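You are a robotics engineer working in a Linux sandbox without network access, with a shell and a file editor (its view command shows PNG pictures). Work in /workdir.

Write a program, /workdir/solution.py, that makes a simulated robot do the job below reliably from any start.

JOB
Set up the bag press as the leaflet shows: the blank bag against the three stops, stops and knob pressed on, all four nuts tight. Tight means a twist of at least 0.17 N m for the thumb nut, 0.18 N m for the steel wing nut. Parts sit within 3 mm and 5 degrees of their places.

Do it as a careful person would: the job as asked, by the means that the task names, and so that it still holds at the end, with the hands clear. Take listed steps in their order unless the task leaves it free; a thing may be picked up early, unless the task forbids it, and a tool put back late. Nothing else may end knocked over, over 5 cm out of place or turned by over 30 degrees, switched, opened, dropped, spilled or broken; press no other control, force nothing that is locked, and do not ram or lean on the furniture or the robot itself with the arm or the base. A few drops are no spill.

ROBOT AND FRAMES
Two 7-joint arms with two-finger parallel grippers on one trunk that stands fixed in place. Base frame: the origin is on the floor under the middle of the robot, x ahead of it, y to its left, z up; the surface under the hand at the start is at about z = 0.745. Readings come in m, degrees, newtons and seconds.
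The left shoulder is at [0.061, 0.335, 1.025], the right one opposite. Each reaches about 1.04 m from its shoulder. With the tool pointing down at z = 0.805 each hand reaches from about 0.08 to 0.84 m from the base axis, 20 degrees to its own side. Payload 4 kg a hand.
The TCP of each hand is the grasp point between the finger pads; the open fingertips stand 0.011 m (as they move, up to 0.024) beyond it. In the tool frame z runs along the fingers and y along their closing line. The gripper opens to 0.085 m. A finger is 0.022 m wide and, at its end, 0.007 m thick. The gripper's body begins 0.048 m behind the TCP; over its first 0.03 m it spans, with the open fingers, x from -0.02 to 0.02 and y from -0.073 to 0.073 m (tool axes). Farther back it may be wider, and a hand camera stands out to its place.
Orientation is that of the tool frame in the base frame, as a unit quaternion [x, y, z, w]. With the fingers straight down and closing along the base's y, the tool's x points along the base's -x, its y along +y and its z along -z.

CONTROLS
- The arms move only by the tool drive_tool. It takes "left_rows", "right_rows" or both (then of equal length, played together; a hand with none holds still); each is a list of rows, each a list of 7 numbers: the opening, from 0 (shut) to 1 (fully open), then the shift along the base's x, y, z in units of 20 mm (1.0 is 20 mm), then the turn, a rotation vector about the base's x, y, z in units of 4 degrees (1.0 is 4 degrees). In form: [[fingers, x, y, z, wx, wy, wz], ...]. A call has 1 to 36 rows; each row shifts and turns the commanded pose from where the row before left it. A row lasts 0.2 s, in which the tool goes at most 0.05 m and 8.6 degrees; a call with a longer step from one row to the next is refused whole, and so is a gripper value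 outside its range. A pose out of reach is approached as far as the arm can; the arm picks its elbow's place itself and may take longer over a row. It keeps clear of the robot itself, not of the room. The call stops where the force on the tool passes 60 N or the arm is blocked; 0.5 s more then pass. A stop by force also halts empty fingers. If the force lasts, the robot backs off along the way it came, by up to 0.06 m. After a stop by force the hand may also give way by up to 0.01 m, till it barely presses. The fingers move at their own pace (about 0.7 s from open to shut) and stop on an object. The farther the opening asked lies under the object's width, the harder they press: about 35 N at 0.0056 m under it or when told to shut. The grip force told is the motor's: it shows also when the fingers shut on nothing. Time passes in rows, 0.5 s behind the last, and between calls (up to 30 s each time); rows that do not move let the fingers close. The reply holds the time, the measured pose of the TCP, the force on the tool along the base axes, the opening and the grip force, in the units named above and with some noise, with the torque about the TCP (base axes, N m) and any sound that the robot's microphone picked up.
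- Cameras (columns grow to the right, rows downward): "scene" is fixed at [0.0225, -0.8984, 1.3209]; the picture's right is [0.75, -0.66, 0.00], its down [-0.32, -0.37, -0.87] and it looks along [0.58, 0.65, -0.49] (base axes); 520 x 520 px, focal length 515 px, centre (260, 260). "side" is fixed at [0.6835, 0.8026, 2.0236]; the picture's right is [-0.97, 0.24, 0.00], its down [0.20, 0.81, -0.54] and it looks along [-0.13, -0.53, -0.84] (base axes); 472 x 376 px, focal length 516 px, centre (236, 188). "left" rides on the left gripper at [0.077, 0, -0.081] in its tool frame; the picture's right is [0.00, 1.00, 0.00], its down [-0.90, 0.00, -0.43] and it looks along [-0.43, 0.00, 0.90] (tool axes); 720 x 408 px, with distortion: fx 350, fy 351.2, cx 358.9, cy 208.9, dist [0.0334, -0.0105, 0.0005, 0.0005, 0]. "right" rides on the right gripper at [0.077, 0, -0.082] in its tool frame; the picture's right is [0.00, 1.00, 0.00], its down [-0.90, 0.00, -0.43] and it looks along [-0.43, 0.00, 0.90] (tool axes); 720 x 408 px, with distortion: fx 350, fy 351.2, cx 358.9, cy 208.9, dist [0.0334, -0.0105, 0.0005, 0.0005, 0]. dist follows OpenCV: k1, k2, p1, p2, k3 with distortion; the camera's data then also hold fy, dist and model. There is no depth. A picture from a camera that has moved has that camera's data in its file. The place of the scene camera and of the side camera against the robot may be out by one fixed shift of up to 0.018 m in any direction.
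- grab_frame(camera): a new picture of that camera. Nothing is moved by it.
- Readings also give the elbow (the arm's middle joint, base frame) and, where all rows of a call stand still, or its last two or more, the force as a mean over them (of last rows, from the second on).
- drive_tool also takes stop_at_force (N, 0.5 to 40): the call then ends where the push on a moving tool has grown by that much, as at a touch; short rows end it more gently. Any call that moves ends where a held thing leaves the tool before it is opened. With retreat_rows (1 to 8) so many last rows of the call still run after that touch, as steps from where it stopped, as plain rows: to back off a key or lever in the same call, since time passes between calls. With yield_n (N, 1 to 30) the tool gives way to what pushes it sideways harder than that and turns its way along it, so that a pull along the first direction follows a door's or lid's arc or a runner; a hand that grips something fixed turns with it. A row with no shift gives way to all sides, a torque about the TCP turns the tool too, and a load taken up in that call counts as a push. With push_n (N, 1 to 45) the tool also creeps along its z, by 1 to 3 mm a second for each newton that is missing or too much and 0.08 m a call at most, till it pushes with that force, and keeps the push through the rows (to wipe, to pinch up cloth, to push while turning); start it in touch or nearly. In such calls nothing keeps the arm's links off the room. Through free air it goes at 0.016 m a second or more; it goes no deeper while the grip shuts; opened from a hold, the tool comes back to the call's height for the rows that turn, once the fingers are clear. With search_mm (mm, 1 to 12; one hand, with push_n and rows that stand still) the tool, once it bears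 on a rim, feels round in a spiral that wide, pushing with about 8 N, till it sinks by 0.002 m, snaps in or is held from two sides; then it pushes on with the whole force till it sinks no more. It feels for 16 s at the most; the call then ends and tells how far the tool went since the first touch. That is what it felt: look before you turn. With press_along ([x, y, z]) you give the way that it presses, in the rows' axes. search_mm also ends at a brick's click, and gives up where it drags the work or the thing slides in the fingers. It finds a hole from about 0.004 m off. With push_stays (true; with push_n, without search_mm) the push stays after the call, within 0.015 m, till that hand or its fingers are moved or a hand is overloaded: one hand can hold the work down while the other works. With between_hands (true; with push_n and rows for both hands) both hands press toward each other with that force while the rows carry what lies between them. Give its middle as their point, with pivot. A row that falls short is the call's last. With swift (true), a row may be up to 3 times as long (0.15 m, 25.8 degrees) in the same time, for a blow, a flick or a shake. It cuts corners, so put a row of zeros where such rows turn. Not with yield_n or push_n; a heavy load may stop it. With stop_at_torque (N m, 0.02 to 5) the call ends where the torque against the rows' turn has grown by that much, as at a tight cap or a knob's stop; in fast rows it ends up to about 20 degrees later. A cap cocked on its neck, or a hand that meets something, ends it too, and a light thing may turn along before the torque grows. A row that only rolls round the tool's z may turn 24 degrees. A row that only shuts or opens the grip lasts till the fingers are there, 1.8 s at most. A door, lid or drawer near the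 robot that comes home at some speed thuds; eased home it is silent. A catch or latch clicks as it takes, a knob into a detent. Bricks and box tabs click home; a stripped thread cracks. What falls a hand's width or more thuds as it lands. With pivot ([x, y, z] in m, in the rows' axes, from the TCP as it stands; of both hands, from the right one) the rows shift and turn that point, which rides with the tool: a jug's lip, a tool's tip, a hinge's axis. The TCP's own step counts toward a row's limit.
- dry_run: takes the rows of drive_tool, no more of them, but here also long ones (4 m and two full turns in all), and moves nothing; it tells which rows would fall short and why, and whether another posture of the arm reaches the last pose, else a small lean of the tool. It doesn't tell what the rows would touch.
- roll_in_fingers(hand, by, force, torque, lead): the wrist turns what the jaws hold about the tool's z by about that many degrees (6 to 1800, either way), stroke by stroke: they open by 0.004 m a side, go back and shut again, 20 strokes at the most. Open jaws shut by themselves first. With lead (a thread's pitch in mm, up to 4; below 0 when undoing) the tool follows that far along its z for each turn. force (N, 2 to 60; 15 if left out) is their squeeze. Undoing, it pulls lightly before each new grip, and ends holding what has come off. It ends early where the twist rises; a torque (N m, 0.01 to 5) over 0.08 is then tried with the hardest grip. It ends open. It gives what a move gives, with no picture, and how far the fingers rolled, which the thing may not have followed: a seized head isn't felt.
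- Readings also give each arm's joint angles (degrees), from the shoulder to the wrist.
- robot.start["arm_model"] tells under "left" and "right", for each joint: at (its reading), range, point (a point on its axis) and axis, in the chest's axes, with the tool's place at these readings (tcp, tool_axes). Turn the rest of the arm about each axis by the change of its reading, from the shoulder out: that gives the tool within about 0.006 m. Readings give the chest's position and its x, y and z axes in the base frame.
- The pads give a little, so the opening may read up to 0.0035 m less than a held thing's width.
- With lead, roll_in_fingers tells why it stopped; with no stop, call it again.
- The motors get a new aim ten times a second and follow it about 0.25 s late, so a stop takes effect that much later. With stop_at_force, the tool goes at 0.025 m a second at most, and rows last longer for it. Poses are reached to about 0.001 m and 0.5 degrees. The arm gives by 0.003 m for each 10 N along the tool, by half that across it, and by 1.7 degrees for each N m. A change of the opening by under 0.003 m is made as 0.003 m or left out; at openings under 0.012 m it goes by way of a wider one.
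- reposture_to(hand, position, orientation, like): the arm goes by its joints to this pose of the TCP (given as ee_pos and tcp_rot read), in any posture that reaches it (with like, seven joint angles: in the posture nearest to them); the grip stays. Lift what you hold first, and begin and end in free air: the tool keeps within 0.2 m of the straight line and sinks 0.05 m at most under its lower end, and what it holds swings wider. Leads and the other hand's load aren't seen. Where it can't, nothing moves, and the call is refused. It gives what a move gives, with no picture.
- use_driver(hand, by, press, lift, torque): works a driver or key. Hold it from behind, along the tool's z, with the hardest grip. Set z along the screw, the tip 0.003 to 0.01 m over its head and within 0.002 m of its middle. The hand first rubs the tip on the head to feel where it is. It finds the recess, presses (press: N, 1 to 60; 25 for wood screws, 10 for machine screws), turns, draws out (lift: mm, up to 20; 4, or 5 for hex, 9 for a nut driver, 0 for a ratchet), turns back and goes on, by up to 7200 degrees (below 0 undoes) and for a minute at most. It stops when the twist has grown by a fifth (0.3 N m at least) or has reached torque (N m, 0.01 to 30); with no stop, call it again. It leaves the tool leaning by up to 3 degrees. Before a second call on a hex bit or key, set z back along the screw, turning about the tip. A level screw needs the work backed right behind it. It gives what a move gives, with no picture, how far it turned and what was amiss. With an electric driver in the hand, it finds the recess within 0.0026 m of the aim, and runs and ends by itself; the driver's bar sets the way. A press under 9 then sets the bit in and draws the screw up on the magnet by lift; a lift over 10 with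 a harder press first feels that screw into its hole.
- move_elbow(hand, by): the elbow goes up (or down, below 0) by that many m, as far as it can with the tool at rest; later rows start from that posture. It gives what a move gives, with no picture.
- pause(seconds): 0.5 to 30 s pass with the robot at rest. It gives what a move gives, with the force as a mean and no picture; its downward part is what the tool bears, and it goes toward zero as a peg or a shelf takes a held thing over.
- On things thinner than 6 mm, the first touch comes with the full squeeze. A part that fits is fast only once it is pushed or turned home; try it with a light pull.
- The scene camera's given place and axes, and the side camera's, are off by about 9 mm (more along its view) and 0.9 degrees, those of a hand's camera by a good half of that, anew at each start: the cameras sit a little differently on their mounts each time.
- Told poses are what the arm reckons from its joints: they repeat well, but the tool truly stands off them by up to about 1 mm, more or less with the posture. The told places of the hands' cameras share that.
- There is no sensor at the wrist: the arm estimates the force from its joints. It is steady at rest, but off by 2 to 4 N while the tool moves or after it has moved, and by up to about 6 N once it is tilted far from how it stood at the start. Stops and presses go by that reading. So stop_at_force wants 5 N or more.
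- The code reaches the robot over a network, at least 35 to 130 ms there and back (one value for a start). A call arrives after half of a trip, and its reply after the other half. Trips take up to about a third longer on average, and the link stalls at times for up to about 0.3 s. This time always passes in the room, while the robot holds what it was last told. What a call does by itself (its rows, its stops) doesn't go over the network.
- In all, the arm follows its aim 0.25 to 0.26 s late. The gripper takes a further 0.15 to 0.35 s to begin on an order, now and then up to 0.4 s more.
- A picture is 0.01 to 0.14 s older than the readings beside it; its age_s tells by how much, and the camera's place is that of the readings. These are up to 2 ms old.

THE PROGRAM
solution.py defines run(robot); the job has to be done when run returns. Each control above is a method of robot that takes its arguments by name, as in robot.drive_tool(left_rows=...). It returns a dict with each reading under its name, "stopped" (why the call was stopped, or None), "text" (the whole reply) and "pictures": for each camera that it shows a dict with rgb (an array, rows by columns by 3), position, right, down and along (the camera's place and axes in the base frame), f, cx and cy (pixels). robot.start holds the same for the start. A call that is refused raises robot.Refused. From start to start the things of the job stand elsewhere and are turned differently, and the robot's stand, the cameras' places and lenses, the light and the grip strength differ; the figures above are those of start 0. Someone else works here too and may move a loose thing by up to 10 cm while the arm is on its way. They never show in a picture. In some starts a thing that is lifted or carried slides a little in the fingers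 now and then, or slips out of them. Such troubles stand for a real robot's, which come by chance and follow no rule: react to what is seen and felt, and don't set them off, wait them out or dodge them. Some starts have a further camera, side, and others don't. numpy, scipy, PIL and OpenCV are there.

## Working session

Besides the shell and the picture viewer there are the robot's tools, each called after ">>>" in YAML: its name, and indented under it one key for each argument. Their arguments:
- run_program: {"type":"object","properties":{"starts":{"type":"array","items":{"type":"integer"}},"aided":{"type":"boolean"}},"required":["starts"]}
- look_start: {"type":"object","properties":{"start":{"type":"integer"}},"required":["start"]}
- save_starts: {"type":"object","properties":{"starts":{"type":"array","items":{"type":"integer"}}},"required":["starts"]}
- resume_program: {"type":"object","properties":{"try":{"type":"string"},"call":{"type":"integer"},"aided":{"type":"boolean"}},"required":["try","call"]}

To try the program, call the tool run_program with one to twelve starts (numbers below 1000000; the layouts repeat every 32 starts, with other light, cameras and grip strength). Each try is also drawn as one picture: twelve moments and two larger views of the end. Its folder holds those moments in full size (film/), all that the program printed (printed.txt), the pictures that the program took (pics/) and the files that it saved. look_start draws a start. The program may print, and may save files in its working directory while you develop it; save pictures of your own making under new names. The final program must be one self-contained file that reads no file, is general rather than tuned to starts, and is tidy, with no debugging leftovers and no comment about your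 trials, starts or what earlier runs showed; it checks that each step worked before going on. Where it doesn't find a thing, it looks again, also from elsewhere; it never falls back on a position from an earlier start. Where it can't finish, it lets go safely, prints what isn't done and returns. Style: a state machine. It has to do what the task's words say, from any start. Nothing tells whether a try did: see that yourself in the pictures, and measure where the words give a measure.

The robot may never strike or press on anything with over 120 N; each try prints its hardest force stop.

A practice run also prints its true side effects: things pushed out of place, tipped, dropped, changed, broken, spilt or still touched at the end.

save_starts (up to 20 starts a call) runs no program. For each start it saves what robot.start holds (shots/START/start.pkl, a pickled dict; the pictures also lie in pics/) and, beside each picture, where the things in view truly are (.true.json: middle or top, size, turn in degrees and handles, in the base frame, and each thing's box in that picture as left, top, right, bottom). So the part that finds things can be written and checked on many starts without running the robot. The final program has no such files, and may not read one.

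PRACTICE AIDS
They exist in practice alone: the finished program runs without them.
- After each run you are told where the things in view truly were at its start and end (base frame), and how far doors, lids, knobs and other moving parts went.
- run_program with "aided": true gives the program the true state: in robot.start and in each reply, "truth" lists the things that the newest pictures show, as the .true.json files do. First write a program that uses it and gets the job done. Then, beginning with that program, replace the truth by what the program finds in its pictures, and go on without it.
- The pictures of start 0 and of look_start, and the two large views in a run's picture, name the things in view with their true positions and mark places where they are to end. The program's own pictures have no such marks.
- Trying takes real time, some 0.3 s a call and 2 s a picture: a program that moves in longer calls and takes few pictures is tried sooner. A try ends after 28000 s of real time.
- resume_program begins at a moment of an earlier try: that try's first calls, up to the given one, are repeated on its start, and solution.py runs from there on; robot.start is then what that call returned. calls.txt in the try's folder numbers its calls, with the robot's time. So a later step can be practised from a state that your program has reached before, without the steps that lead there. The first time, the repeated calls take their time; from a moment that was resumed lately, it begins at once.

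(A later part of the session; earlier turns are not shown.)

```bash
cd /workdir; cat src/g_plan.py
```

```text
# ---------------------------------------------------------------- planning ways and looks

SIGHT = np.array([-np.sin(np.radians(19)), 0, np.cos(np.radians(19))])


def route(world, arm, goal, load=None):
    """Waypoints from the arm's aim to the goal that keep the hand and its load clear of everything, or None."""
    hand = hand_boxes(max(arm.opening, arm.asked_opening), min(arm.opening, arm.asked_opening))

    def clearance(pose):
        if load is None:
            return world.clearance(hand, pose)
        return min(world.clearance(hand, pose, load), world.clearance(load.shape.boxes, pose @ load.in_hand, load))

    def above(pose, z, back):
        p = np.r_[pose.p[:2] + back * unit(arm.shoulder + 0.3 * X - pose.p)[:2], max(z, pose.p[2])]
        return Pose(p, pose.R)

    start = arm.aim
    ends = [(end.p, clearance(end)) for end in (start, goal)]
    enough = min(0.018, 0.005 + 0.08 * distance(start, goal))
    ways = [[goal]] + [[above(start, z, back), above(goal, z, back), goal]
                       for z in (0.87, 0.91, 0.96, 1.02, 1.08) for back in (0, 0.06, 0.15)]
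    for way in ways:
        poses = [pose for pose, _ in arm.course(way, 0.015, 6)]
        spans = arm.posture(np.array([pose.p for pose in poses]), np.array([pose.R for pose in poses]))[0]
        if 0.25 < spans.min() and spans.max() < 0.73 and all(
                clearance(pose) >= min(enough, *(gap - MM + 0.2 * np.linalg.norm(pose.p - p) for p, gap in ends)) for pose in poses):
            return way
    return None


def viewpoint(world, arm, target, span, yaw=None, *but):
    """A pose of the tool from which its camera sees the target from about this far, with about this yaw, or None."""
    options = []
    for new_yaw, tip, more in itertools.product(range(-180, 180, 15), (-10, 0, 10, 20), (0, 0.04, 0.1)):
        for away in (0, 12, 24, 36):
            outward = np.cross(unit((target - arm.shoulder) * (1, 1, 0)), Z)
            R = turn(outward, away) @ turn(Z, new_yaw) @ turn(Y, -tip) @ DOWN
            turned = abs(wrap(new_yaw - (arm.yaw if yaw is None else yaw))) / (150 if yaw is None else 20)
            options.append((target - R @ (CAMERA_PLACE + (span + more) * SIGHT), R, turned + abs(tip) / 30 + away / 15 + more / 0.04))
    p, R, cost = map(np.array, zip(*options))
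    cost += arm.strain(p, R)
    around = target + box(-12, 12, -12, 12, 0, 5) * MM
    for i in np.argsort(cost)[:min(400, np.isfinite(cost).sum())]:
        pose = Pose(p[i], R[i])
        if world.clearance(hand_boxes(FULL_OPENING), pose, enough=0.03) >= 0.025 and not any(
                thing.shape.hides(thing.pose.inv(around), thing.pose.inv(pose(CAMERA_PLACE))).any()
                for thing in world.others(*but) if thing.shape.radius > 0.05 and thing.shape.gaps(thing.pose.inv([target]))[0] > 0.02):
            return pose
    return None


# ---------------------------------------------------------------- planning grasps

PLAY = 5 * MM
HOVER = 0.05
# Ways to open the fingers round a thing, the roomiest first: play on each side, shift along the closing line, and a cost.
GAPES = [(PLAY, 0, 0), (3 * MM, 0, 0.7), (3.5 * MM, 2 * MM, 1.5), (3.5 * MM, -2 * MM, 1.5)]


def footing(kind, grasps, pose, level, easy_lean):
    """By grasp and by the thing's symmetry: what the tool's lean costs; infinite where the hand would meet this level."""
    p, R = grasps.at([pose @ same for same in kind.same])
    lean = np.degrees(np.arccos(np.clip(-R[..., 2, 2], -1, 1)))
    cost = np.where((lean < 2.6 * easy_lean) & (np.abs(R[..., 2, 1]) < 0.5), (lean / easy_lean) ** 2, np.inf)
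    for width in np.unique(grasps.width):
        chosen = np.isfinite(cost) & (grasps.width == width)[:, None]
        heights = p[chosen][:, 2:] + R[chosen][:, 2] @ box_corners(hand_boxes(width + 2 * PLAY, width)).T - level
        cost[chosen] += np.where((heights[:, :48].min(1) > 1.4 * MM) & (heights[:, 48:].min(1) > 8 * MM), 0, np.inf)
    return cost


def way_out(tool):
    """The direction nearest to upward in which the fingers can leave what lies between them."""
    return unit(Z - tool.R[:, 1] * tool.R[2, 1])


def roomiest_gape(world, tool, width, *but):
    """How the fingers can open at this pose and leave it: (play, shift, cost), with an infinite cost if they cannot."""
    for play, shift, cost in GAPES:
        boxes, pose = hand_boxes(width + 2 * play, width), tool.shifted(shift * tool.R[:, 1])
        body = world.clearance(boxes[6:], pose, *but) - 4 * MM
        if body < -2 * MM:
            break
        gap = min(body, world.clearance(boxes[:6], pose, *but))
        if gap > 0.7 * MM:
            gap = min(gap, *(world.clearance(boxes, pose.shifted(rise * way_out(pose)), *but) for rise in (0.012, 0.03)))
        if gap > 0.7 * MM:
            return play, shift, cost + ramp(gap, 4 * MM, MM)
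    return 0.0, 0.0, np.inf


def steadiness(kind, resting):
    """How steadily the thing stands like this: the width of its foot against its height."""
    corners = resting(kind.shape.corners)
    foot = corners[corners[:, 2] < 0.3 * MM, :2]
    return min(np.ptp(foot @ turn(Z, yaw)[:2, 0]) for yaw in range(0, 180, 10)) / corners[:, 2].max()


class End:
    """One end of a transfer: what each grasp costs an arm with the thing at this pose."""

    def __init__(self, world, arm, thing, grasps, pose, cost, rise=HOVER):
        self.world, self.arm, self.thing, self.grasps = world, arm, thing, grasps
        self.poses = [pose @ same for same in thing.kind.same]
        self.cost, self.gapes = cost.copy(), {}
        rows, columns = np.nonzero(np.isfinite(cost))
        rotations = np.array([pose.R for pose in self.poses])[columns]
        p = np.array([pose.p for pose in self.poses])[columns] + np.einsum("nij,nj->ni", rotations, grasps.p[rows])
        R = rotations @ grasps.R[rows]
        self.cost[rows, columns] += np.maximum(arm.strain(p, R), arm.strain(p + rise * Z, R))

    def best(self, grasp):
        """The thing's pose that suits the grasp best, with the fingers' play and shift there."""
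        column = self.cost[grasp].argmin()
        return self.poses[column], *self.gapes[grasp, column]

    def check(self, grasp):
        """Charges the grasp for how near the hand comes to other things; tells whether that was known already."""
        column = self.cost[grasp].argmin()
        if (grasp, column) in self.gapes:
            return True
        tool = self.poses[column] @ self.grasps[grasp]
        *self.gapes[grasp, column], cost = roomiest_gape(self.world, tool, self.grasps.width[grasp], self.thing)
        self.cost[grasp, column] += cost
        return False


@dataclasses.dataclass
class Transfer:
    """How an arm takes a thing from one pose to another; `take` and `hold` are the tool's poses in the thing's frame."""
    arm: Arm
    start: Pose
    goal: Pose
    take: Pose
    hold: Pose
    width: float
    first_opening: float
    last_opening: float
    cost: float
    final: bool = True
    rough: bool = False


def grasp_costs(start, goal):
    return start.grasps.cost + start.cost.min(1) + goal.cost.min(1)


def cheapest_transfer(start, goal, limit=np.inf):
    """The cheapest transfer between two ends of one arm, or None if there is none under the limit."""
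    while True:
        total = grasp_costs(start, goal)
        grasp = total.argmin()
        if total[grasp] >= limit:
            return None
        if start.check(grasp) and goal.check(grasp):
            (first, play, shift), (last, last_play, last_shift) = start.best(grasp), goal.best(grasp)
            width = goal.grasps.width[grasp]
            return Transfer(start.arm, first, last, start.grasps[grasp] @ Pose(shift * Y), goal.grasps[grasp], width,
                            start.grasps.width[grasp] + 2 * play, width + 2 * (last_play - abs(last_shift)), total[grasp])


def turns_of(kind, resting, step):
    """The resting in all its distinct turns about the upright."""
    period = 360 // sum(angle_between(same.R @ resting.R[2], resting.R[2]) < 1 for same in kind.same)
    return [placed(yaw=yaw) @ resting for yaw in range(0, period, step)]


def detours(kind, footings, goal_footing, toll):
    """For each resting, about what it costs to reach the goal from it by setting the thing down at least once more."""
    def between(a, b):
        return (kind.holds.cost + a.min(1) + b.min(1)).min()

    hops = np.array([[between(a, b) for b in footings] for a in footings]) + toll + 1
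    onward = np.array([between(a, goal_footing) for a in footings])
    for _ in range(2):
        onward = np.minimum(onward, (hops + onward).min(1))
    return (hops + onward).min(1)


def plan_transfer(world, arms, thing, goal, entry, toll):
    """The next transfer on the thing's cheapest way to the goal; every setting down on the way costs the toll."""
    kind = thing.kind
    start_footing = footing(kind, kind.takes, thing.pose, thing.pose(thing.shape.corners)[:, 2].min(), 30)
    goal_footing = footing(kind, kind.holds, goal, PLATE_LEVEL, 15)
    starts = [End(world, arm, thing, kind.takes, thing.pose, start_footing + bias) for arm, bias in arms.items()]
    goals = [End(world, arm, thing, kind.holds, goal, goal_footing, entry + 0.02) for arm in arms]
    chosen, least = None, 30.0
    for start, end in zip(starts, goals):
        transfer = cheapest_transfer(start, end, least)
        if transfer:
            chosen, least = transfer, transfer.cost
    if least < toll + 1 or kind is BAG:
        return chosen

    footings = [footing(kind, kind.holds, resting, 0, 30) + 1.5 * ramp(steadiness(kind, resting), 0.3, 0.05) for resting in kind.restings]
    rest_costs, options = detours(kind, footings, goal_footing, toll), []
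    wishes = [thing.place, (0.5, 0)] + [arm.shoulder * 0.75 + 0.45 * X for arm in arms]
    for spot, (resting, stand, detour) in itertools.product(world.free_spots(thing, wishes), zip(kind.restings, footings, rest_costs)):
        if np.isfinite(start_footing.min(1) + stand.min(1)).any():
            for way in turns_of(kind, resting, 30):
                stages = [End(world, arm, thing, kind.holds, way.shifted(spot), stand) for arm in arms]
                onward = min(detour, *(grasp_costs(stage, end).min() for stage, end in zip(stages, goals)))
                options += [(grasp_costs(start, stage).min() + toll + onward, onward, start, stage, stages, detour)
                            for start, stage in zip(starts, stages)]
    for bound, onward, start, stage, stages, detour in sorted(options, key=lambda option: option[0])[:150]:
        if bound >= least - 0.2:
            break
        if world.has_room(thing, stage.poses[0]):
            transfer = cheapest_transfer(start, stage, least - toll - onward)
            if transfer:
                limit = min(detour, least - toll - transfer.cost)
                nexts = [cheapest_transfer(a, b, limit) for a, b in zip(stages, goals)]
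                total = transfer.cost + toll + min([detour] + [onward.cost for onward in nexts if onward])
                if total < least:
                    chosen, least, transfer.final = transfer, total, False
    return chosen


def rough_grips(thing):
    """All level closing lines across the thing, whatever its faces: (cost, the tool's pose, the width)."""
    points = thing.pose(thing.shape.points)
    low, high = points[:, 2].min(), points[:, 2].max()
    for yaw, lean, share, ahead in itertools.product(range(0, 360, 15), range(-45, 46, 15), (0.15, 0.35, 0.6), (-12, -6, 0, 6, 12)):
        R = turn(Z, yaw) @ turn(Y, lean) @ DOWN
        tips = np.r_[(thing.place + ahead * MM * turn(Z, yaw)[:, 0])[:2], low + share * (high - low) + 6 * MM * abs(R[2, 0])]
        local = (points - tips) @ R
        across = local[(np.abs(local[:, 0]) < 11 * MM) & (local[:, 2] < -MM), 1]
        if len(across) > 5 and np.ptp(across) < 0.07:
            width = np.ptp(across)
            tool = Pose(tips + R @ (0, across.min() + width / 2, -fingertip(width)), R)
            yield abs(ahead) / 6 + 3 * share + abs(lean) / 30 + width / 0.02, tool, width


def plan_rough_transfer(world, arms, thing):
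    """For a thing that no proper grasp reaches: a transfer that carries it, as it lies, to a freer spot; or None."""
    options = [(cost + bias + arm.strain(np.array([tool.p, tool.p + HOVER * Z]), np.array([tool.R] * 2)).max(), arm, tool, width)
               for cost, tool, width in rough_grips(thing) for arm, bias in arms.items()]
    foot = np.r_[thing.place[:2], thing.pose(thing.shape.corners)[:, 2].min()]
    spots = {arm: world.free_spots(thing, [arm.shoulder * 0.75 + 0.45 * X], MAT_LEVEL)[0] for arm in arms}
    for cost, arm, tool, width in sorted((option for option in options if option[0] < np.inf), key=lambda option: option[0]):
        if box_gaps(tool.inv(thing.pose(thing.shape.points)), hand_boxes(width + 2 * PLAY)).min() > 2 * MM:
            play, shift, extra = roomiest_gape(world, tool, width, thing)
            for yaw in (0, 45, -45, 90, -90) * bool(extra < np.inf):
                goal, hold = thing.pose.turned(turn(Z, yaw), foot).shifted(spots[arm] - foot), thing.pose.inv @ tool
                put = goal @ hold
                if arm.strain(put.p, put.R) < 2 and roomiest_gape(world, put, width, thing)[0] == PLAY:
                    return Transfer(arm, thing.pose, goal, hold @ Pose(shift * Y), hold, width, width + 2 * play, width + 2 * PLAY,
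                                    cost + extra, False, True)
    return None


def plan_putting_aside(world, arm, thing):
    """A pose in which the arm can set down the thing as it now holds it, or None."""
    options = []
    hand = hand_boxes(arm.opening + 2 * PLAY, arm.opening)
    for spot, resting, same, yaw in itertools.product(world.free_spots(thing, [thing.place, arm.shoulder * 0.75 + 0.45 * X]),
                                                      thing.kind.restings, thing.kind.same, range(0, 360, 30)):
        pose = placed(*spot, yaw) @ resting @ same
        tool = pose @ thing.in_hand.inv
        lean = angle_between(tool.R[:, 2], -Z)
        if lean < 70:
            options.append((lean / 20 + np.linalg.norm(spot - thing.place) / 0.2 + arm.strain(tool.p, tool.R), pose))
    for cost, pose in sorted(options, key=lambda option: option[0]):
        if np.isfinite(cost) and world.has_room(thing, pose) and world.clearance(hand, pose @ thing.in_hand.inv, thing) > 0.3 * MM:
            return pose
    return None


# ---------------------------------------------------------------- planning presses and strokes

def fingertip_stance(world, arms, point, *but, reach=np.zeros(3)):
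    """An arm and a pose at which its shut fingertips bear on the point from above and can go on by `reach`, or None."""
    options = []
    for (arm, bias), yaw, lean in itertools.product(arms.items(), range(0, 360, 15), (0, 12, -12, 22, -22, 32, -32, 42, -42)):
        R = turn(Z, yaw) @ turn(Y, lean) @ DOWN
        corner = np.array([6.35 * MM * np.sign(-R[2, 0]) * (lean != 0), 0, fingertip(0) - 4.65 * MM])
        p = point + 4.65 * MM * Z - R @ corner
        strain = arm.strain(np.array([p, p + reach, p + 0.03 * Z]), np.array([R] * 3)).max()
        options.append((bias + strain + (lean / 22) ** 2 + abs(wrap(yaw - arm.yaw)) / 360, arm, Pose(p, R)))
    for cost, arm, pose in sorted(options, key=lambda option: option[0]):
        if np.isfinite(cost) and all(world.clearance(hand_boxes(0), pose.shifted(shift + 4 * MM * Z), *but) > 3 * MM
                                     for shift in (0 * reach, reach)):
            return arm, pose
    return None


def hover_pose(world, arm, thing, tool, landmarks):
    """A pose near this one of the tool from which its camera sees most of the landmarks past the held thing."""
    ahead = unit(tool.R[:, 0] * (1, 1, 0))
    hand, options = hand_boxes(arm.opening), [(0.0, tool)]
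    for (back, aside), rise in itertools.product(((0.05, 0), (0.03, 0), (0, 0), (0.02, 0.07), (0.02, -0.07), (-0.04, 0.05), (-0.04, -0.05)),
                                                 (0, 0.03, 0.07)):
        pose = tool.shifted(-back * ahead + aside * np.cross(Z, ahead) + rise * Z)
        held, eye = pose @ thing.in_hand, pose(CAMERA_PLACE)
        if arm.strain(pose.p, pose.R) < np.inf and min(world.clearance(hand, pose, thing), world.clearance(thing.shape.boxes, held, thing)) > 0.01:
            sight = pose.inv(landmarks) - CAMERA_PLACE
            shown = (np.abs(np.degrees(np.arctan2(-sight[:, 0], sight[:, 2])) - 25) < 27) & (np.abs(sight[:, 1]) < 0.9 * sight[:, 2])
            for shape, at in ((thing.shape, held), (finger_shape(round(arm.opening / MM)), pose)):
                shown &= ~shape.hides(at.inv(landmarks), at.inv(eye), 3 * MM)
            options.append(((shown * unit(eye - landmarks)[:, 2] / np.linalg.norm(sight, axis=1)).sum(), pose))
    return max(options, key=lambda option: option[0])[1]


class Strokes:
    """The tool's poses round a nut, by their yaw; the lean either turns with the nut or stays toward the shoulder."""

    def __init__(self, world, arm, nut, height, opening, lean, carried):
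        self.arm, self.lean, self.carried = arm, lean, carried
        self.tips, self.reach = nut.pose.p + height * Z, fingertip(0.022)
        self.outward = unit((nut.pose.p - arm.shoulder) * (1, 1, 0))
        yaws = heading(self.outward) + np.arange(-160, 161, 10)
        poses = [self.at(yaw) for yaw in yaws]
        free = [arm.strain(pose.p, pose.R) < 2.6 and abs(arm.winding(pose, yaw)) < 166
                and world.clearance(hand_boxes(opening), pose, nut) > 2 * MM for pose, yaw in zip(poses, yaws)]
        runs = [[yaw for _, yaw in run] for ok, run in itertools.groupby(zip(free, yaws), key=lambda pair: pair[0]) if ok]
        run = max(runs, key=len, default=[0])
        self.last, self.first = run[0], run[-1]

    def at(self, yaw, rise=0.0):
        if self.carried:
            R = turn(Z, yaw) @ turn(Y, self.lean) @ DOWN
        else:
            R = turn(np.cross(self.outward, Z), self.lean) @ turn(Z, yaw) @ DOWN
        return Pose(self.tips + rise * Z - self.reach * R[:, 2], R)

    def sweep(self, start, end, rise, **options):
        """Turns the tool from one yaw to another."""
        step = 8 if self.carried and self.lean else 20
        yaws = np.linspace(start, end, 2 + int(abs(end - start) / step))
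        self.arm.move(self.at(start, rise)) if distance(self.arm.aim, self.at(start, rise)) > 0.2 * MM else None
        return self.arm.move(*[self.at(yaw, rise) for yaw in yaws[1:]], swing=step + 0.3, **options)


def plan_strokes(world, arms, nut, height, opening, carried):
    """The widest and least leaning strokes that an arm can make round the nut, or None."""
    leans = (0, -10, -16, -22, -28, 22) if carried else (0, 4, 8, 12, 16)
    enough = 60 if carried else 230
    options = []
    for (arm, bias), lean in itertools.product(arms.items(), leans):
        strokes = Strokes(world, arm, nut, height, opening, lean, carried)
        if strokes.first - strokes.last >= enough:
            options.append((bias + abs(lean) / 6 + 300 / (strokes.first - strokes.last), strokes))
    return min(options, key=lambda option: option[0], default=(0, None))[1]
```

```bash
cd /workdir; cat src/f_world.py
```

```text
# ---------------------------------------------------------------- what is known of the bench

RESTING, FREE = (6, 6, 0.8, 0.7, 0.7, 15), (6, 6, 5, 15, 15, 15)
DOUBTFUL, SURE = 0.6, 0.85
BENCH, BAG_CORNER = (-570, 570, -215, 380), (-480, -180, 20, 290)
STANDING = Pose((0, 0, 0.061), turn(X, 93))
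PINS_OF = {PLATE: PLATE_PINS, BAR: BAR_PINS, SCREEN: SCREEN_PINS}


def best(things):
    return max(things, key=lambda thing: thing.rating, default=None)


def nearest_resting(kind, pose):
    """The resting that is most like this pose, and the thing's own direction that points up in it."""
    ways = [(resting, same.R.T @ resting.R[2]) for resting in kind.restings for same in kind.same]
    return min(ways, key=lambda way: angle_between(way[1], pose.R[2]))


@functools.cache
def pins_near(base, x, y):
    """The shape of the base's pins round this spot (m), or None."""
    pins = [pin for pin in PINS_OF[base] if np.hypot(*(pin[:, :2].mean(0) * MM - (x, y))) < 0.02]
    return Shape(pins, step=0.7) if pins else None


class World:
    """The things found so far, each where it was last seen."""

    def __init__(self):
        self.things, self.hunches = [], []
        self.plate = self.mat = None

    def all(self, *kinds):
        return [thing for thing in self.things if thing.kind in kinds]

    def one(self, kind):
        return self.plate if kind is PLATE else self.all(kind)[0]

    def loose(self, *kinds):
        return [thing for thing in self.all(*kinds) if not thing.seated]

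    def others(self, *things):
        return [thing for thing in self.things if thing not in things]

    def forget(self, *things):
        self.things = self.others(*things)

    def without(self, *things):
        world = copy.copy(self)
        world.forget(*things)
        return world

    def missing(self, kind):
        return len(self.all(kind)) < kind.count

    def area(self, x0, x1, y0, y1, z, cell):
        """A chart of this part of the bench, given in mm in the plate's frame."""
        corners = self.plate.pose(box(x0, x1, y0, y1, 0, 0) * MM)
        return Chart(corners.min(0), corners.max(0), z, cell)

    def ground(self, points, *but):
        """The height of the bench, the mat, the plate or the screen under the points."""
        level = np.full(len(points), BENCH_LEVEL)
        for surface in (self.mat, self.plate):
            inside = (np.abs(surface.pose.inv(points)[:, :2]) < surface.shape.corners[:, :2].max(0)).all(1)
            level[inside] = surface.pose.p[2]
        for screen in self.all(SCREEN):
            if screen not in but and screen.pose.tilt < 5:
                beyond_mesh = (np.abs(screen.pose.inv(points)[:, :2]) - (0.08, 0.075)).max(1)
                level = np.where(beyond_mesh < 0.02, screen.pose.p[2] + 0.02 * (beyond_mesh > 0), level)
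        return level

    def levels(self, place, reach):
        """The heights on which a thing near this place may lie."""
        return sorted(set(self.ground(place + lathe([(0, 0), (reach, 0)], sides=8))))

    def dress(self, views, *but):
        """The views, knowing of all things but these."""
        for view in views:
            view.surfaces = [surface for surface in (self.mat, self.plate) if surface]
        return [view.among(self.others(*but)) for view in views]

    def overlap(self, thing, *but):
        """The share of the thing that would lie inside other things."""
        points = thing.pose(thing.shape.points)
        inside = points[:, 2] < self.ground(points, thing, *but) - 4 * MM
        for other in self.others(thing, *but):
            if np.linalg.norm(other.place - thing.place) < other.shape.radius + thing.shape.radius:
                inside |= other.shape.contains(other.pose.inv(points), -0.5 * MM)
        return inside.mean()

    def clearance(self, boxes, pose, *but, enough=0.02):
        """How far these boxes stay from the ground and from all things but these."""
        corners, back = pose(box_corners(boxes)), pose.inv
        gap = min(enough, (corners[:, 2] - self.ground(corners, *self.all(SCREEN))).min())
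        things = [self.plate] + self.others(*but)
        roughly = box_gaps(back([thing.place for thing in things]), boxes) - [thing.shape.radius for thing in things]
        for thing in itertools.compress(things, roughly < gap):
            gap = min(gap, box_gaps((back @ thing.pose)(thing.shape.points), boxes).min(),
                      thing.shape.gaps(thing.pose.inv(corners)).min())
        return gap

    def has_room(self, thing, pose):
        """Whether the thing could stand here, on one level and clear of all else."""
        return (np.ptp(self.ground(pose(thing.shape.corners), thing)) < MM
                and self.clearance(thing.shape.boxes, pose.raised(0.02), thing) > 6 * MM
                and self.overlap(Thing(thing.kind, pose), thing) == 0)

    def free_spots(self, thing, wishes, highest=PLATE_LEVEL):
        """For each wished place, a level spot near it with room for the thing."""
        chart = self.area(*BENCH, 0, 5 * MM)
        level = self.ground(chart.grid.reshape(-1, 3), *self.all(SCREEN)).reshape(chart.shape).astype(np.float32)
        free = ((cv2.dilate(level, None) == cv2.erode(level, None)) & (level > MAT_LEVEL - MM) & (level < highest + MM)).astype(np.uint8)
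        for other in self.others(thing):
            for piece in other.shape.pieces:
                cells = (other.pose(piece)[:, :2] - chart.low) / chart.cell
                cv2.fillConvexPoly(free, cv2.convexHull(np.round(cells[:, ::-1]).astype(np.int32)), 0)
        room = cv2.distanceTransform(free, cv2.DIST_L2, 3) * chart.cell - min(thing.shape.radius, 0.05)
        costs = [np.linalg.norm(chart.grid[..., :2] - wish[:2], axis=2) / 0.1 + 3 * ramp(room, 0.06, 0.01) + 9 * (room < 0.01)
                 for wish in wishes]
        cells = {np.unravel_index(cost.argmin(), chart.shape) for cost in costs}
        return [np.r_[chart.grid[cell][:2], level[cell]] for cell in sorted(cells)]

    # ------------------------------------------------------------ small parts

    def likeliest(self, sightings):
        """The sightings in order: first the one that is best borne out, explains most, and lies as things do."""
        most = max(thing.evidence for thing in sightings) + 1

        def likelihood(thing):
            resting, up = nearest_resting(thing.kind, thing.pose)
            on_a_step = len(self.levels(thing.place, thing.shape.radius)) > 1
            propped = ramp(angle_between(up, thing.pose.R[2]), 2, 6) * (0.03 if on_a_step else 0.1)
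            return (thing.rating + 0.3 * np.log((thing.evidence + 1) / most) + 0.08 * (resting is thing.kind.restings[0])
                    - propped - self.overlap(thing))

        return sorted(sightings, key=likelihood, reverse=True)

    def settle(self, thing, eye):
        """Slides the thing along the line of sight till it touches the ground; pictures tell its distance least well."""
        up = nearest_resting(thing.kind, thing.pose)[1]
        if angle_between(up, thing.pose.R[2]) < 4 and thing.kind in SMALL_KINDS:
            thing.pose = thing.pose.turned(Rotation.align_vectors([Z], [thing.pose.R @ up])[0].as_matrix(), thing.place)
        points = thing.pose(thing.shape.points)
        gaps = [(points[:, 2] - self.ground(points + shift, thing)).min() for shift in lathe([(0, 0), (2 * MM, 0)], sides=4)]
        gap, sight = min(gaps, key=abs), unit(eye - thing.place)
        if abs(gap) < 5 * MM:
            thing.pose = thing.pose.shifted(-gap * sight / sight[2])

    def identify(self, views, kinds, place, thorough=False, hints=()):
        """The small part of one of these kinds that best explains what shows at this place."""
        views = nearest_views(views, place, 3)
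        if not views:
            return None
        levels = self.levels(place, 0.015)

        def guesses(ways, count):
            ranked = {kind: silhouette_guesses(views, kind, place, ways(kind)) for kind in kinds}
            most = max(found[0][0] for found in ranked.values())
            return [(kind, pose) for kind in kinds for cover, pose in ranked[kind][:count] if cover >= min(0.6 * most, most)]

        found = [sighting(views, kind, fit(views[:2], kind.shape, pose, RESTING, (5, 3, 2)))
                 for kind, pose in guesses(lambda kind: [way.raised(z) for way in kind.restings for z in levels], 14)]
        found += [sighting(views, thing.kind, fit(views, thing.shape, thing.pose, RESTING)) for thing in hints]
        found = self.likeliest(found)[:4]
        if len(views) > 1 and found[0].rating > 0.4:
            found += [sighting(views, thing.kind, fit(views, thing.shape, thing.pose, FREE, (5, 4, 3, 2, 2))) for thing in found]
            if thorough and best(found).rating < 1:
                found += [sighting(views, kind, fit(views, kind.shape, pose, FREE, (8, 6, 4, 3, 2, 2)))
                          for kind, pose in guesses(lambda kind: [way.raised(levels[0]) for way in kind.leanings], 40)]
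        return self.likeliest(found)[0]

    def spot_small_parts(self, views, kinds, anywhere=False, patience=12):
        """Adds the missing parts of these kinds that the views clearly show; unclear patches become hunches."""
        flat = self.all(BAG, SCREEN) if anywhere else []
        chart, tried = self.area(*BENCH, MAT_LEVEL + 8 * MM, 1.5 * MM), []
        for tone, place in colour_patches(self.dress(views, *flat), chart, sorted({kind.tone for kind in kinds})):
            alike = lookalikes(tone)
            taken = any(np.linalg.norm((thing.place - place)[:2]) < thing.shape.radius for thing in self.all(*SMALL_KINDS))
            again = any(alike == kinds_tried and np.linalg.norm(place - there) < 0.012 for kinds_tried, there in tried)
            printed = not anywhere and any((np.abs(screen.pose.inv(place)[:2]) < 0.1).all() for screen in self.all(SCREEN))
            if taken or again or printed or not patience or not any(self.missing(kind) for kind in alike if kind in kinds):
                continue
            tried.append((alike, place))
            place = np.r_[place[:2], self.ground(place[None])[0] + 8 * MM]
            thing = self.identify(self.dress(views, *flat), alike, place)
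            if not (thing and self.admit(thing, SURE)):
                self.hunches.append((thing.rating - 0.05 * len(self.hunches) if thing else 0.0, alike, place))
                patience -= 1

    def admit(self, thing, least):
        """Adds a sighting that is good enough; if there are then too many of its kind, the worst one goes."""
        if thing.rating < least or self.overlap(thing) > 0.2:
            return False
        self.things.append(thing)
        self.forget(*sorted(self.all(thing.kind), key=lambda other: (other.seated, other.rating))[:-thing.kind.count])
        return True

    # ------------------------------------------------------------ large things

    def sight(self, views, kind, pose, slack):
        """A sighting of a large thing near this pose."""
        near = clearest_views(self.dress(views), kind.shape, pose, 4 if kind.shape.radius < 0.2 else len(views))
        return sighting(near, kind, fit(near, kind.shape, pose, slack, (8, 5, 3, 2, 2)))

    def sight_large(self, views, kind, restings, area, yaws, count=5):
        """Sightings of a large thing that rests in one of these ways within the area."""
        found = []
        for resting in restings:
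            points = resting(kind.shape.points)
            lengths = np.array([np.sum(np.abs(points[:, 2] - z) < 2 * MM) for z in points[:, 2]])
            height = points[lengths > 0.5 * lengths.max(), 2].max()
            middle = resting.inv(points[np.abs(points[:, 2] - height) < 2 * MM].mean(0))
            for pose in outline_candidates(self.dress(views), kind.shape, resting, height, area, yaws, count):
                for flip in (0, 180) if np.ptp(yaws) > 150 and kind is not SCREEN else (0,):
                    found.append(self.sight(views, kind, pose.turned(turn(Z, flip), pose(middle)), (8, 8, 0.3, 0.7, 0.7, 3)))
        return found

    def pin_score(self, views, screen, pose):
        """How well the views show the screen's pin where this pose puts it."""
        pin = pins_near(SCREEN, *SCREEN_PINS[0][:, :2].mean(0) * MM)
        views = clearest_views(self.dress(views, screen), pin, pose, 4)
        return edge_score(views, pin, fit(views, pin, pose, (1, 1, 0.3, 0.01, 0.01, 0.01), (3, 2)))

    def spot_large(self, views, kind, area=BENCH, all_ways=False, hints=()):
        """Adds this large loose thing if the views show it within the area."""
        restings = kind.restings if all_ways or kind is SQUEEGEE else kind.restings[:1]
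        yaws = range(0, 180, 2 if kind.shape.radius > 0.1 else 4)
        chart = self.area(*area, MAT_LEVEL, 2.5 * MM)
        if kind is BAG:
            yaw = round(self.plate.pose.yaw)
            found = self.sight_large(views, BAG, [STANDING], chart, range(yaw - 30, yaw + 31, 2))
            found += [self.sight(views, BAG, best(found).pose @ placed(x * MM), RESTING) for x in (-24, -12, 12, 24)]
        else:
            found = self.sight_large([view.among([self.plate]) for view in views], kind, restings, chart, yaws)
        if all_ways:
            found += self.sight_large(views, kind, restings, self.area(-150, 150, -150, 150, PLATE_LEVEL, 2.5 * MM), yaws)
        found += [self.sight(views, kind, pose, slack) for pose in hints for slack in (RESTING, FREE)]
        thing = best(thing for thing in found if self.overlap(thing) < 0.15)
        if not thing or thing.rating < DOUBTFUL + 0.1 * (kind is BAR):
            return None
        if kind is SCREEN:
            thing.pose = max((thing.pose @ way for way in TWO_WAYS), key=lambda pose: self.pin_score(views, thing, pose))
        if kind is BAG and thing.pose.tilt > 60:
            self.things.append(Thing(BAG_STAND, placed(*thing.pose((0, -0.05, 0))[:2], MAT_LEVEL, thing.pose.yaw)))
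        self.things.append(thing)
        return thing

    def spot_again(self, views, thing):
        """Looks for the thing at its last place; it is forgotten, and what is seen there is added and returned."""
        self.forget(thing, *self.all(BAG_STAND) * (thing.kind is BAG and thing.pose.tilt > 60))
        if thing.kind not in SMALL_KINDS:
            x, y, _ = self.plate.pose.inv(thing.place) / MM
            return self.spot_large(views, thing.kind, (x - 120, x + 120, y - 120, y + 120), thing.troubles > 0, [thing.pose])
        return self.spot_at(views, lookalikes(thing.kind.tone), thing.place, [thing])

    def spot_at(self, views, kinds, place, hints=()):
        """Adds the small part that close views show at this place, and returns it."""
        thing = self.identify(self.dress(views), kinds, place, True, hints)
        if thing:
            self.settle(thing, np.mean([view.pose.p for view in views], 0))
        return thing if thing and self.admit(thing, SURE) else None

    def spot_plate(self, views):
        """Finds the plate roughly; till the mat and the leaflet are found, all the room behind it counts as taken."""
        middle = colour_peak(views, "green", Chart((0.1, -0.6), (1.1, 0.6), PLATE_LEVEL, 6 * MM), 0.29)
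        plate = best(self.sight_large(views, PLATE, [placed(z=PLATE_THICKNESS)],
                                      Chart(middle - 0.05, middle + 0.05, MAT_LEVEL, 3 * MM), range(-120, -59, 2)))
        if plate and plate.rating > DOUBTFUL:
            self.plate = Thing(PLATE, placed(*plate.pose.p[:2], PLATE_LEVEL, plate.pose.yaw))
            self.mat = Thing(MAT, self.plate.pose.raised(-PLATE_THICKNESS))
            self.things = [Thing(EASEL, self.mat.pose @ placed(x, 0.17)) for x in (-0.05, 0.05)]

    def spot_fixtures(self, views):
        """Finds the plate exactly, the mat under it and the leaflet's easel behind it."""
        self.things = []
        self.plate.pose = fit(views, PLATE_SHAPE, self.plate.pose, (15, 15, 0.05, 0.005, 0.005, 2), (14, 8, 5, 3, 2, 2))
        self.plate.pose = placed(*self.plate.pose.p[:2], PLATE_LEVEL, self.plate.pose.yaw)
        yaw = round(self.plate.pose.yaw)
        mat = best(self.sight_large(views, MAT, [placed(z=MAT_THICKNESS)],
                                    self.area(-200, 200, -150, 200, BENCH_LEVEL, 3 * MM), range(yaw - 6, yaw + 7), 3))
        self.mat.pose = placed(*mat.pose.p[:2], MAT_LEVEL, mat.pose.yaw)
        starts = [self.plate.pose @ placed(x * MM, y * MM, -PLATE_THICKNESS) for x in range(-200, 201, 20) for y in range(170, 300, 25)]
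        near = clearest_views(views, LEAFLET_SHAPE, starts[len(starts) // 2], 4)
        leaflet = best(sighting(near, LEAFLET, fit(near, LEAFLET_SHAPE, start, (20, 20, 1, 0.3, 0.3, 4), (14, 8, 4))) for start in starts)
        self.things = [Thing(PINS, self.plate.pose), Thing(EASEL, leaflet.pose)]
        return min(mat.rating, leaflet.rating) > DOUBTFUL

    def spot_loose_things(self, views, kinds, all_ways=False):
        """Adds what is missing of these kinds, the large ones first."""
        for kind in kinds:
            if kind not in SMALL_KINDS and self.missing(kind):
                self.spot_large(views, kind, BAG_CORNER if kind is BAG and not all_ways else BENCH, all_ways)
        if any(self.missing(kind) for kind in kinds if kind in SMALL_KINDS):
            self.spot_small_parts(views, [kind for kind in kinds if kind in SMALL_KINDS], all_ways)
```

```bash
cd /workdir; cat src/b_shapes.py src/b_things.py; cat build.py conf.sh exp/k1.py
```

```text
# ---------------------------------------------------------------- the things, measured in mm

def pin(x, y, radius, top, foot=0.0, taper=1.2):
    return lathe([(radius, foot), (radius, top - 2.8), (radius - taper, top)], (x, y), 16)


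def trough(length, width, height, inner_length, inner_width, y=0.0):
    a, b, c, d = length / 2, width / 2, inner_length / 2, inner_width / 2
    return [box(-a, a, y - b, y - d, 0, height), box(-a, a, y + d, y + b, 0, height),
            box(-a, -c, y - d, y + d, 0, height), box(c, a, y - d, y + d, 0, height)]


def bores(places, bottom, top, radius):
    return [disc((x, y, z), normal, radius) for x, y in places for z, normal in ((top, Z), (bottom, -Z))]


# The plate's frame lies in the middle of its top: x to the robot's right, y away from the robot.
STOP_PINS = [(-135, 1.3), (-122, -68.2), (122, -68.2)]
REST_PLACES = [(-83, -103.7), (83, -103.7)]
HINGE_STUDS = [(-118, 121.8), (118, 121.8)]
SLOT_Y = -138
PLATE_PINS = ([pin(x, y, 3, 9.2) for x, y in STOP_PINS]
              + [pin(x + dx, y, 2.55, 14.4) for x, y in REST_PLACES for dx in (-8, 8)]
              + [pin(x, y, 2.8, 40.2, taper=0.8) for x, y in HINGE_STUDS] + [pin(x, y + 17, 3, 27.8) for x, y in HINGE_STUDS])
PLATE_BODY = [box(-146, 146, -150.4, 150.4, -18, 0)] + trough(126, 22, 18, 114, 8.6, SLOT_Y)
PLATE_SHAPE = Shape(PLATE_BODY, step=3)
PINS_SHAPE = Shape(PLATE_PINS, step=2)

WING = [(6, 3.9), (14.5, 8.6), (19.7, 18), (17, 23), (10, 21), (5.7, 12)]
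BAR_STUDS = [(-55, 8), (55, 8)]
BAR_PINS = [pin(x, y, 2.8, 44, 22, 0.8) for x, y in BAR_STUDS]
SCREEN_PINS = [pin(0, -85, 3, 29, 20)]

STOP_SHAPE = Shape([lathe([(9, 0), (9, 18)])], [disc((0, 0, 0), -Z, 3)], fillet=1.45)
REST_SHAPE = Shape([box(-16, 16, -8, 8, 0, 22), box(-16, 16, 8, 25, 0, 3)], bores([(-8, 0), (8, 0)], 0, 22, 2.9), fillet=0.2)
BLOCK_SHAPE = Shape([box(-11.9, 11.9, -11.8, 25.3, 0, 21), box(-11.9, 11.9, -21.2, -11.8, 0, 9.3),
                     box(-11.9, 11.9, -30.5, -21.2, 0, 21)], bores([(0, 0), (0, 17.3)], 0, 21, 3.4), fillet=0.3)
KEEPER_SHAPE = Shape([box(-11.8, 11.8, -30.6, 25.1, 0, 9)], bores([(0, 0), (0, 17.3)], 0, 9, 3.5), fillet=0.4)
THUMB_NUT_SHAPE = Shape([lathe([(11.8, 5.2), (11.8, 16)]), lathe([(6, 0), (6, 5.2)])], bores([(0, 0)], 0, 16, 3.1))
JAW_SHAPE = Shape([box(-12, 12, -26, 14, 0, 8.3), box(-12, 12, 8.6, 14, -8.3, 0)], bores([(0, 0)], 0, 8.3, 3.3))
WING_NUT_SHAPE = Shape([lathe([(7.5, 0), (7.5, 12)]), slab(WING, -1.7, 1.7), slab([(-x, z) for x, z in WING], -1.7, 1.7)],
                       bores([(0, 0)], 0, 12, 3))
KNOB_SHAPE = Shape([lathe([(10, 12), (12, 14), (12, 23.7), (11.3, 25.3), (9.7, 26)]), lathe([(7, 0), (7, 12)])],
                   [disc((0, 0, 0), -Z, 3)])
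BAR_SHAPE = Shape([box(-105, 105, 0, 16, 0, 22), box(-105, 105, -20, 0, 0, 3), box(-105, -101, -20, 0, 3, 12),
                   box(101, 105, -20, 0, 3, 12), lathe([(3, -129), (3, 129)], (8.3, 13.8), 16, (1, 2, 0))] + BAR_PINS, step=2.5)
SCREEN_SHAPE = Shape(trough(200, 190, 20, 160, 150) + [box(-80, 80, -75, 75, 0, 0.5)] + SCREEN_PINS, step=3)
SQUEEGEE_SHAPE = Shape([box(-55, 55, -8.6, 8.6, 26, 65.6), box(-56, 56, -3, 3, 0, 26)], step=2.5)
BAG_SHAPE = Shape([box(-145, 110, -57.5, 57.5, 0, 1), box(123, 145, -57.5, 57.5, 0, 1),
                   box(110, 123, -57.5, -27, 0, 1), box(110, 123, 27, 57.5, 0, 1)], step=3)
HOLDER_SHAPE = Shape(trough(128, 22, 17, 116, 8.4), step=2.5)
BAG_STAND_SHAPE = Shape([box(-70, 70, -10.6, 10.6, 0, 21)], step=2.5)
MAT_SHAPE = Shape([box(-468.5, 468.5, -282.5, 282.5, -9, 0)], step=8)
LEAFLET_SHAPE = Shape([np.array([(x, y + dy, z) for x in (-210, 210) for y, z in ((0, 3), (148, 259)) for dy in (0, 1)])], step=6)
EASEL_SHAPE = Shape([np.array([(x, y, z) for x in (-210, 210) for y, z in ((-2, 0), (148, 260), (200, 260), (200, 0))])], step=6)

# The hand, in the tool's frame.
DOWN = np.diag([1.0, -1.0, -1.0])
FULL_OPENING = 0.085
CAMERA_PLACE = np.array([0.077, 0, -0.081])
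SHOULDER = np.array([0.061, 0.335, 1.025])
UPPER_ARM, FOREARM, WRIST_BEHIND = 0.42, 0.3143, 0.3095
PALM = [(-19, 19, -42, 42, -100, -47), (-38, 38, -38, 38, -330, -98), (35, 101, -15, 15, -122, -80),
        (-55, -30, -15, 15, -122, -80), (35, 83, -50, 50, -165, -139), (-55, 55, -55, 55, -365, -255)]


def fingertip(opening):
    """How far the fingertips stand beyond the TCP."""
    return (np.sqrt(57.2 ** 2 - (opening / MM / 2 - 6.5) ** 2) - 33.0) * MM


def hand_boxes(opening, least=None):
    """Boxes (x0, x1, y0, y1, z0, z1) round the hand as it shuts from this opening to the least: fingers first."""
    least = opening if least is None else least
    f, g, tip = least / MM / 2, opening / MM / 2, fingertip(least) / MM
    half = [(-7.5, 7.5, f, g + 6.5, tip - 38, tip), (-11, 11, f, g + 6.5, tip - 38, tip - 2),
            (-10, 10, g + 6.5, g + 13.5, tip - 38, tip - 6.5), (-19, 19, f - 2, g + 34, -100, tip - 36),
            (-14, 14, 0, max(68, g + 34), -100, tip - 62)]
    mirrored = [[b, (b[0], b[1], -b[3], -b[2], b[4], b[5])] for b in half]
    return np.array([b for pair in mirrored for b in pair] + PALM) * MM


def box_corners(boxes):
    return boxes[:, list(itertools.product((0, 1), (2, 3), (4, 5)))].reshape(-1, 3)


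def box_gaps(points, boxes):
    """How far each point lies outside the nearest box."""
    points = points[..., None, :]
    outside = np.maximum(np.maximum(boxes[:, 0::2] - points, points - boxes[:, 1::2]), 0)
    return np.sqrt((outside * outside).sum(-1).min(-1))


@functools.cache
def pad_shape(opening_mm):
    """Both finger pads: a carrier with a layer of rubber on it."""
    g, tip = opening_mm / 2, fingertip(opening_mm * MM) / MM
    edge = [(6.35 + 4.65 * np.cos(a), tip - 4.65 + 4.65 * np.sin(a)) for a in np.linspace(0, np.pi / 2, 5)] + [(11, tip - 37.1)]
    edge += [(-x, z) for x, z in edge]
    return Shape([slab(edge, side * (g + inner), side * (g + outer))
                  for side in (1, -1) for inner, outer in ((0.1, 1.45), (1.65, 6.65))])


@functools.cache
def finger_shape(opening_mm):
    """All of the fingers that the hand's own camera can see."""
    boxes = hand_boxes(opening_mm * MM)[4:8] / MM
    return Shape([p / MM for p in pad_shape(opening_mm).pieces] + [box(*b) for b in boxes], step=20)


# ---------------------------------------------------------------- kinds of things

ROUND = [placed(yaw=yaw) for yaw in range(0, 360, 15)]
TWO_WAYS = [Pose(), placed(yaw=180)]


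class Kind:
    """A kind of thing: its shape, its pieces' colours, and the motions that leave it the same.

    A pinch is a way to grip it: the middle between the pads, the closing line, the width (mm) and a cost.
    The fingers may take it askew by one of its skews; it then swings square to them as it is lifted.
    """

    def __init__(self, name, shape, tones, pinches=(), same=(Pose(),), count=1, skews=(0,)):
        self.name, self.shape, self.pinches, self.same, self.count, self.skews = name, shape, pinches, same, count, skews
        self.tone = tones[0]
        self.spots = [(tone, *self._face_spots(piece))
                      for tone, piece in zip(itertools.chain(tones, itertools.repeat(tones[-1])), shape.pieces) if tone]

    def _face_spots(self, piece):
        """Points spread over a piece's bare faces, with their normals."""
        hull, random = ConvexHull(piece), np.random.default_rng(0)
        a, b, c = piece[hull.simplices].transpose(1, 0, 2)
        area = np.linalg.norm(np.cross(b - a, c - a), axis=1)
        face = random.choice(len(area), int(np.clip(area.sum() / (8 * MM) ** 2, 6, 80)), p=area / area.sum())
        points = np.einsum("nk,nkd->nd", random.dirichlet((1, 1, 1), len(face)), piece[hull.simplices[face]])
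        normals = hull.equations[face, :3]
        bare = ~self.shape.contains(points + 0.2 * MM * normals)
        for centre, _, radius in self.shape.marks:
            bare &= np.linalg.norm(points - centre, axis=1) > radius + MM
        return points[bare], normals[bare]

    def lying(self, downs, apart):
        """It on the level z = 0 with its middle over the origin, once for each distinct one of its own directions down."""
        found = []
        for down in downs:
            if all(angle_between(same.R @ down, -pose.R[2]) > apart for same in self.same for pose in found):
                R = Rotation.align_vectors([-Z], [down])[0].as_matrix()
                found.append(Pose(np.r_[-(R @ self.shape.centre)[:2], -(self.shape.corners @ R[2]).min()], R))
        return found

    def restings(self):
        """The ways in which it stays lying on a level surface; upright comes first."""
        low, high = self.shape.corners.min(0), self.shape.corners.max(0)
        inside = low + (high - low) * np.random.default_rng(0).random((4000, 3))
        corners = self.shape.corners - inside[self.shape.contains(inside)].mean(0)
        downs = []
        for *down, height in sorted(np.unique(ConvexHull(corners).equations.round(6), axis=0), key=lambda plane: plane[2]):
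            foot = self.lying([np.array(down)], 0)[0].R @ corners[corners @ down + height > -0.05 * MM].T
            if ConvexHull(foot[:2].T, qhull_options="QJ").equations[:, 2].max() < 0.03 * height:
                downs.append(np.array(down))
        return self.lying(downs, 9)

    def holds(self):
        return Grasps(self, False)

    def takes(self):
        return Grasps(self, True) if any(self.skews) else self.holds

    def leanings(self):
        """All the other ways in which it may lie when something props it up."""
        return self.lying(unit(np.random.default_rng(0).normal(size=(300, 3))), 24)


class Grasps:
    """All poses of the tool, in a thing's frame, at which the fingers hold one of its pinches, or else take it."""

    def __init__(self, kind, taking):
        found = []
        for middle, axis, width, cost in kind.pinches:
            across, middle = Z if axis[2] == 0 else np.cross(axis, X), np.array(middle) * MM
            for side, angle, depth in itertools.product((1, -1), range(0, 360, 5), (0, 2.5, 5, 8, 11)):
                along = turn(axis, angle) @ -across
                tool = Pose(middle + (depth * MM - fingertip(width * MM)) * along, np.c_[np.cross(side * axis, along), side * axis, along])
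                if box_gaps(tool.inv(kind.shape.points[::2]), hand_boxes((width + 4) * MM)).min() > 1.2 * MM:
                    for skew in kind.skews:
                        pose = tool.turned(turn(tool.R[:, 0], skew * taking), middle)
                        found.append((pose.p, pose.R, (width + abs(skew * taking) / 3) * MM, cost + 1.2 * ((depth - 9) / 9) ** 2 + abs(skew) / 6))
        self.p, self.R, self.width, self.cost = map(np.array, zip(*found))

    def __getitem__(self, index):
        return Pose(self.p[index], self.R[index])

    def at(self, poses):
        """The tool's places and rotations, by grasp and by pose of the thing."""
        p, R = np.array([pose.p for pose in poses]), np.array([pose.R for pose in poses])
        return p + np.einsum("sij,gj->gsi", R, self.p), R @ self.R[:, None]


class Thing:
    def __init__(self, kind, pose, rating=0.0):
        self.kind, self.shape, self.pose, self.rating = kind, kind.shape, pose, rating
        self.seated, self.evidence, self.troubles, self.in_hand = False, 0.0, 0, None

    @property
    def place(self):
        return self.pose(self.shape.centre)


PLATE = Kind("plate", PLATE_SHAPE, ["green", "wood"])
PINS = Kind("plate's pins", PINS_SHAPE, [None])
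MAT = Kind("mat", MAT_SHAPE, ["plain"])
LEAFLET = Kind("leaflet", LEAFLET_SHAPE, ["plain"])
EASEL = Kind("leaflet's easel", EASEL_SHAPE, [None])
HOLDER = Kind("holder", HOLDER_SHAPE, ["wood"])
BAG_STAND = Kind("bag's stand", BAG_STAND_SHAPE, ["wood"])
STOP = Kind("stop", STOP_SHAPE, ["yellow"], [((0, 0, 10), X, 18, 0)], ROUND, 3)
REST = Kind("rest", REST_SHAPE, ["white"], [((0, 0, 13), X, 32, 0), ((0, 0, 13), Y, 16, 0.2), ((0, 0, 11), Z, 22, 0.5)], count=2)
BLOCK = Kind("hinge block", BLOCK_SHAPE, ["blue"],
             [((0, 6, 12), X, 24, 0), ((0, -2.5, 12), Y, 56, 0.6), ((0, 7, 10.5), Z, 21, 0.5)], count=2)
BAR = Kind("hinge bar", BAR_SHAPE, ["plain"], [((0, 8, 14), Y, 16, 0), ((0, 8, 11), Z, 22, 0.5)], skews=(0, -6, 6, -12, 12, -16, 16))
KEEPER = Kind("keeper", KEEPER_SHAPE, ["black"],
              [((0, 7, 4.5), X, 24, 0), ((0, -12, 4.5), X, 24, 0.5), ((0, -3, 4.5), Y, 56, 0.6), ((0, -3, 4.5), Z, 9, 0.5)],
              [Pose(), Pose((0, 0, 9 * MM), turn(Y, 180))], 2)
THUMB_NUT = Kind("thumb nut", THUMB_NUT_SHAPE, ["yellow"], [((0, 0, 10.6), X, 23.4, 0)], ROUND, 2)
BAG = Kind("bag", BAG_SHAPE, ["plain"], [((x, 47, 0.5), Z, 4, abs(x) / 150) for x in (-80, -40, 0, 40)], skews=(0, -4, 4, -8, 8))
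SCREEN = Kind("screen", SCREEN_SHAPE, ["wood"] * 4 + ["green", None],
              [((-90, 0, 12), X, 20, 0), ((90, 0, 12), X, 20, 0), ((0, 85, 12), Y, 20, 0.3)])
JAW = Kind("jaw", JAW_SHAPE, ["red"], [((0, -2, 4.2), X, 24, 0), ((0, -6, 4.2), Y, 40, 0.6), ((0, -10, 4.2), Z, 8.3, 0.5)], count=2)
WING_NUT = Kind("wing nut", WING_NUT_SHAPE, ["steel"], [((0, 0, 8), Y, 15, 0), ((0, 0, 17), X, 39.4, 1)], TWO_WAYS, 2)
KNOB = Kind("knob", KNOB_SHAPE, ["black"], [((0, 0, 19), X, 24, 0)], ROUND)
SQUEEGEE = Kind("squeegee", SQUEEGEE_SHAPE, ["wood", "orange"],
                [((0, 0, 55), Y, 17.2, 0), ((40, 0, 50), Y, 17.2, 0.7), ((25, 0, 32.8), Z, 65.6, 0.5)], TWO_WAYS)
SMALL_KINDS = [STOP, REST, BLOCK, KEEPER, THUMB_NUT, JAW, WING_NUT, KNOB]
LOOSE_KINDS = [BAG, SCREEN, SQUEEGEE, HOLDER, BAR] + SMALL_KINDS


def lookalikes(tone):
    return [kind for kind in SMALL_KINDS if kind.tone == tone or {kind.tone, tone} == {"white", "steel"}]
"""build.py            -> lib.py and final solution.py (no #DEV lines)
   build.py dev [extra.py] -> solution.py with logging and checkpoints"""
import glob,sys
s=''.join(open(f).read() for f in sorted(glob.glob('/workdir/src/*.py')))
clean=''.join(l for l in s.splitlines(True) if not l.rstrip().endswith('#DEV'))
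open('/workdir/lib.py','w').write(clean)
if len(sys.argv)>1:
    s+='\n\n'+open('/workdir/exp/devwrap.py').read()
    for f in sys.argv[2:]: s+='\n\n'+open(f).read()
    open('/workdir/solution.py','w').write(s)
else: open('/workdir/solution.py','w').write(clean)
#!/bin/bash
# conf.sh RUN CALL 'extra json' [hook]
printf '{"resume":["/workdir/runs/%s/ck_%04d.pkl"],%s}' $1 $2 "$3" > /workdir/tmp/conf.json; cd /workdir; ls runs/$1/ck_$(printf %04d $2).pkl; python3 build.py dev $4
def HOOK(job):
    arm, step, tool = job.arm, job.step, job.target @ job.thing.in_hand.inv
    def L(tag): log(tag,(arm.pose.p-tool.p)/MM,arm.force,arm.reply['t'],arm.reply['stopped'],[l for l in arm.reply['text'].split('\n') if not l.startswith(('left','right','chest','t:'))])
    job.go(tool.raised(step.entry + 0.015)); L('above')
    arm.move(tool.raised(-0.006),pace=0.004,stop_at_force=8); L('plain')
    arm.drive(arm.rows([arm.aim] * 2), push_n=12, search_mm=4, press_along=[0, 0, -1]); L('search')
    arm.drive(arm.rows([arm.aim] * 2)); L('still')
    arm.drive(arm.rows([arm.aim] * 4),yield_n=1.5); L('yield')
    arm.set_opening(0.04); L('open')
    arm.drive(arm.rows([arm.aim] * 2)); L('still')
    return 'end'
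```

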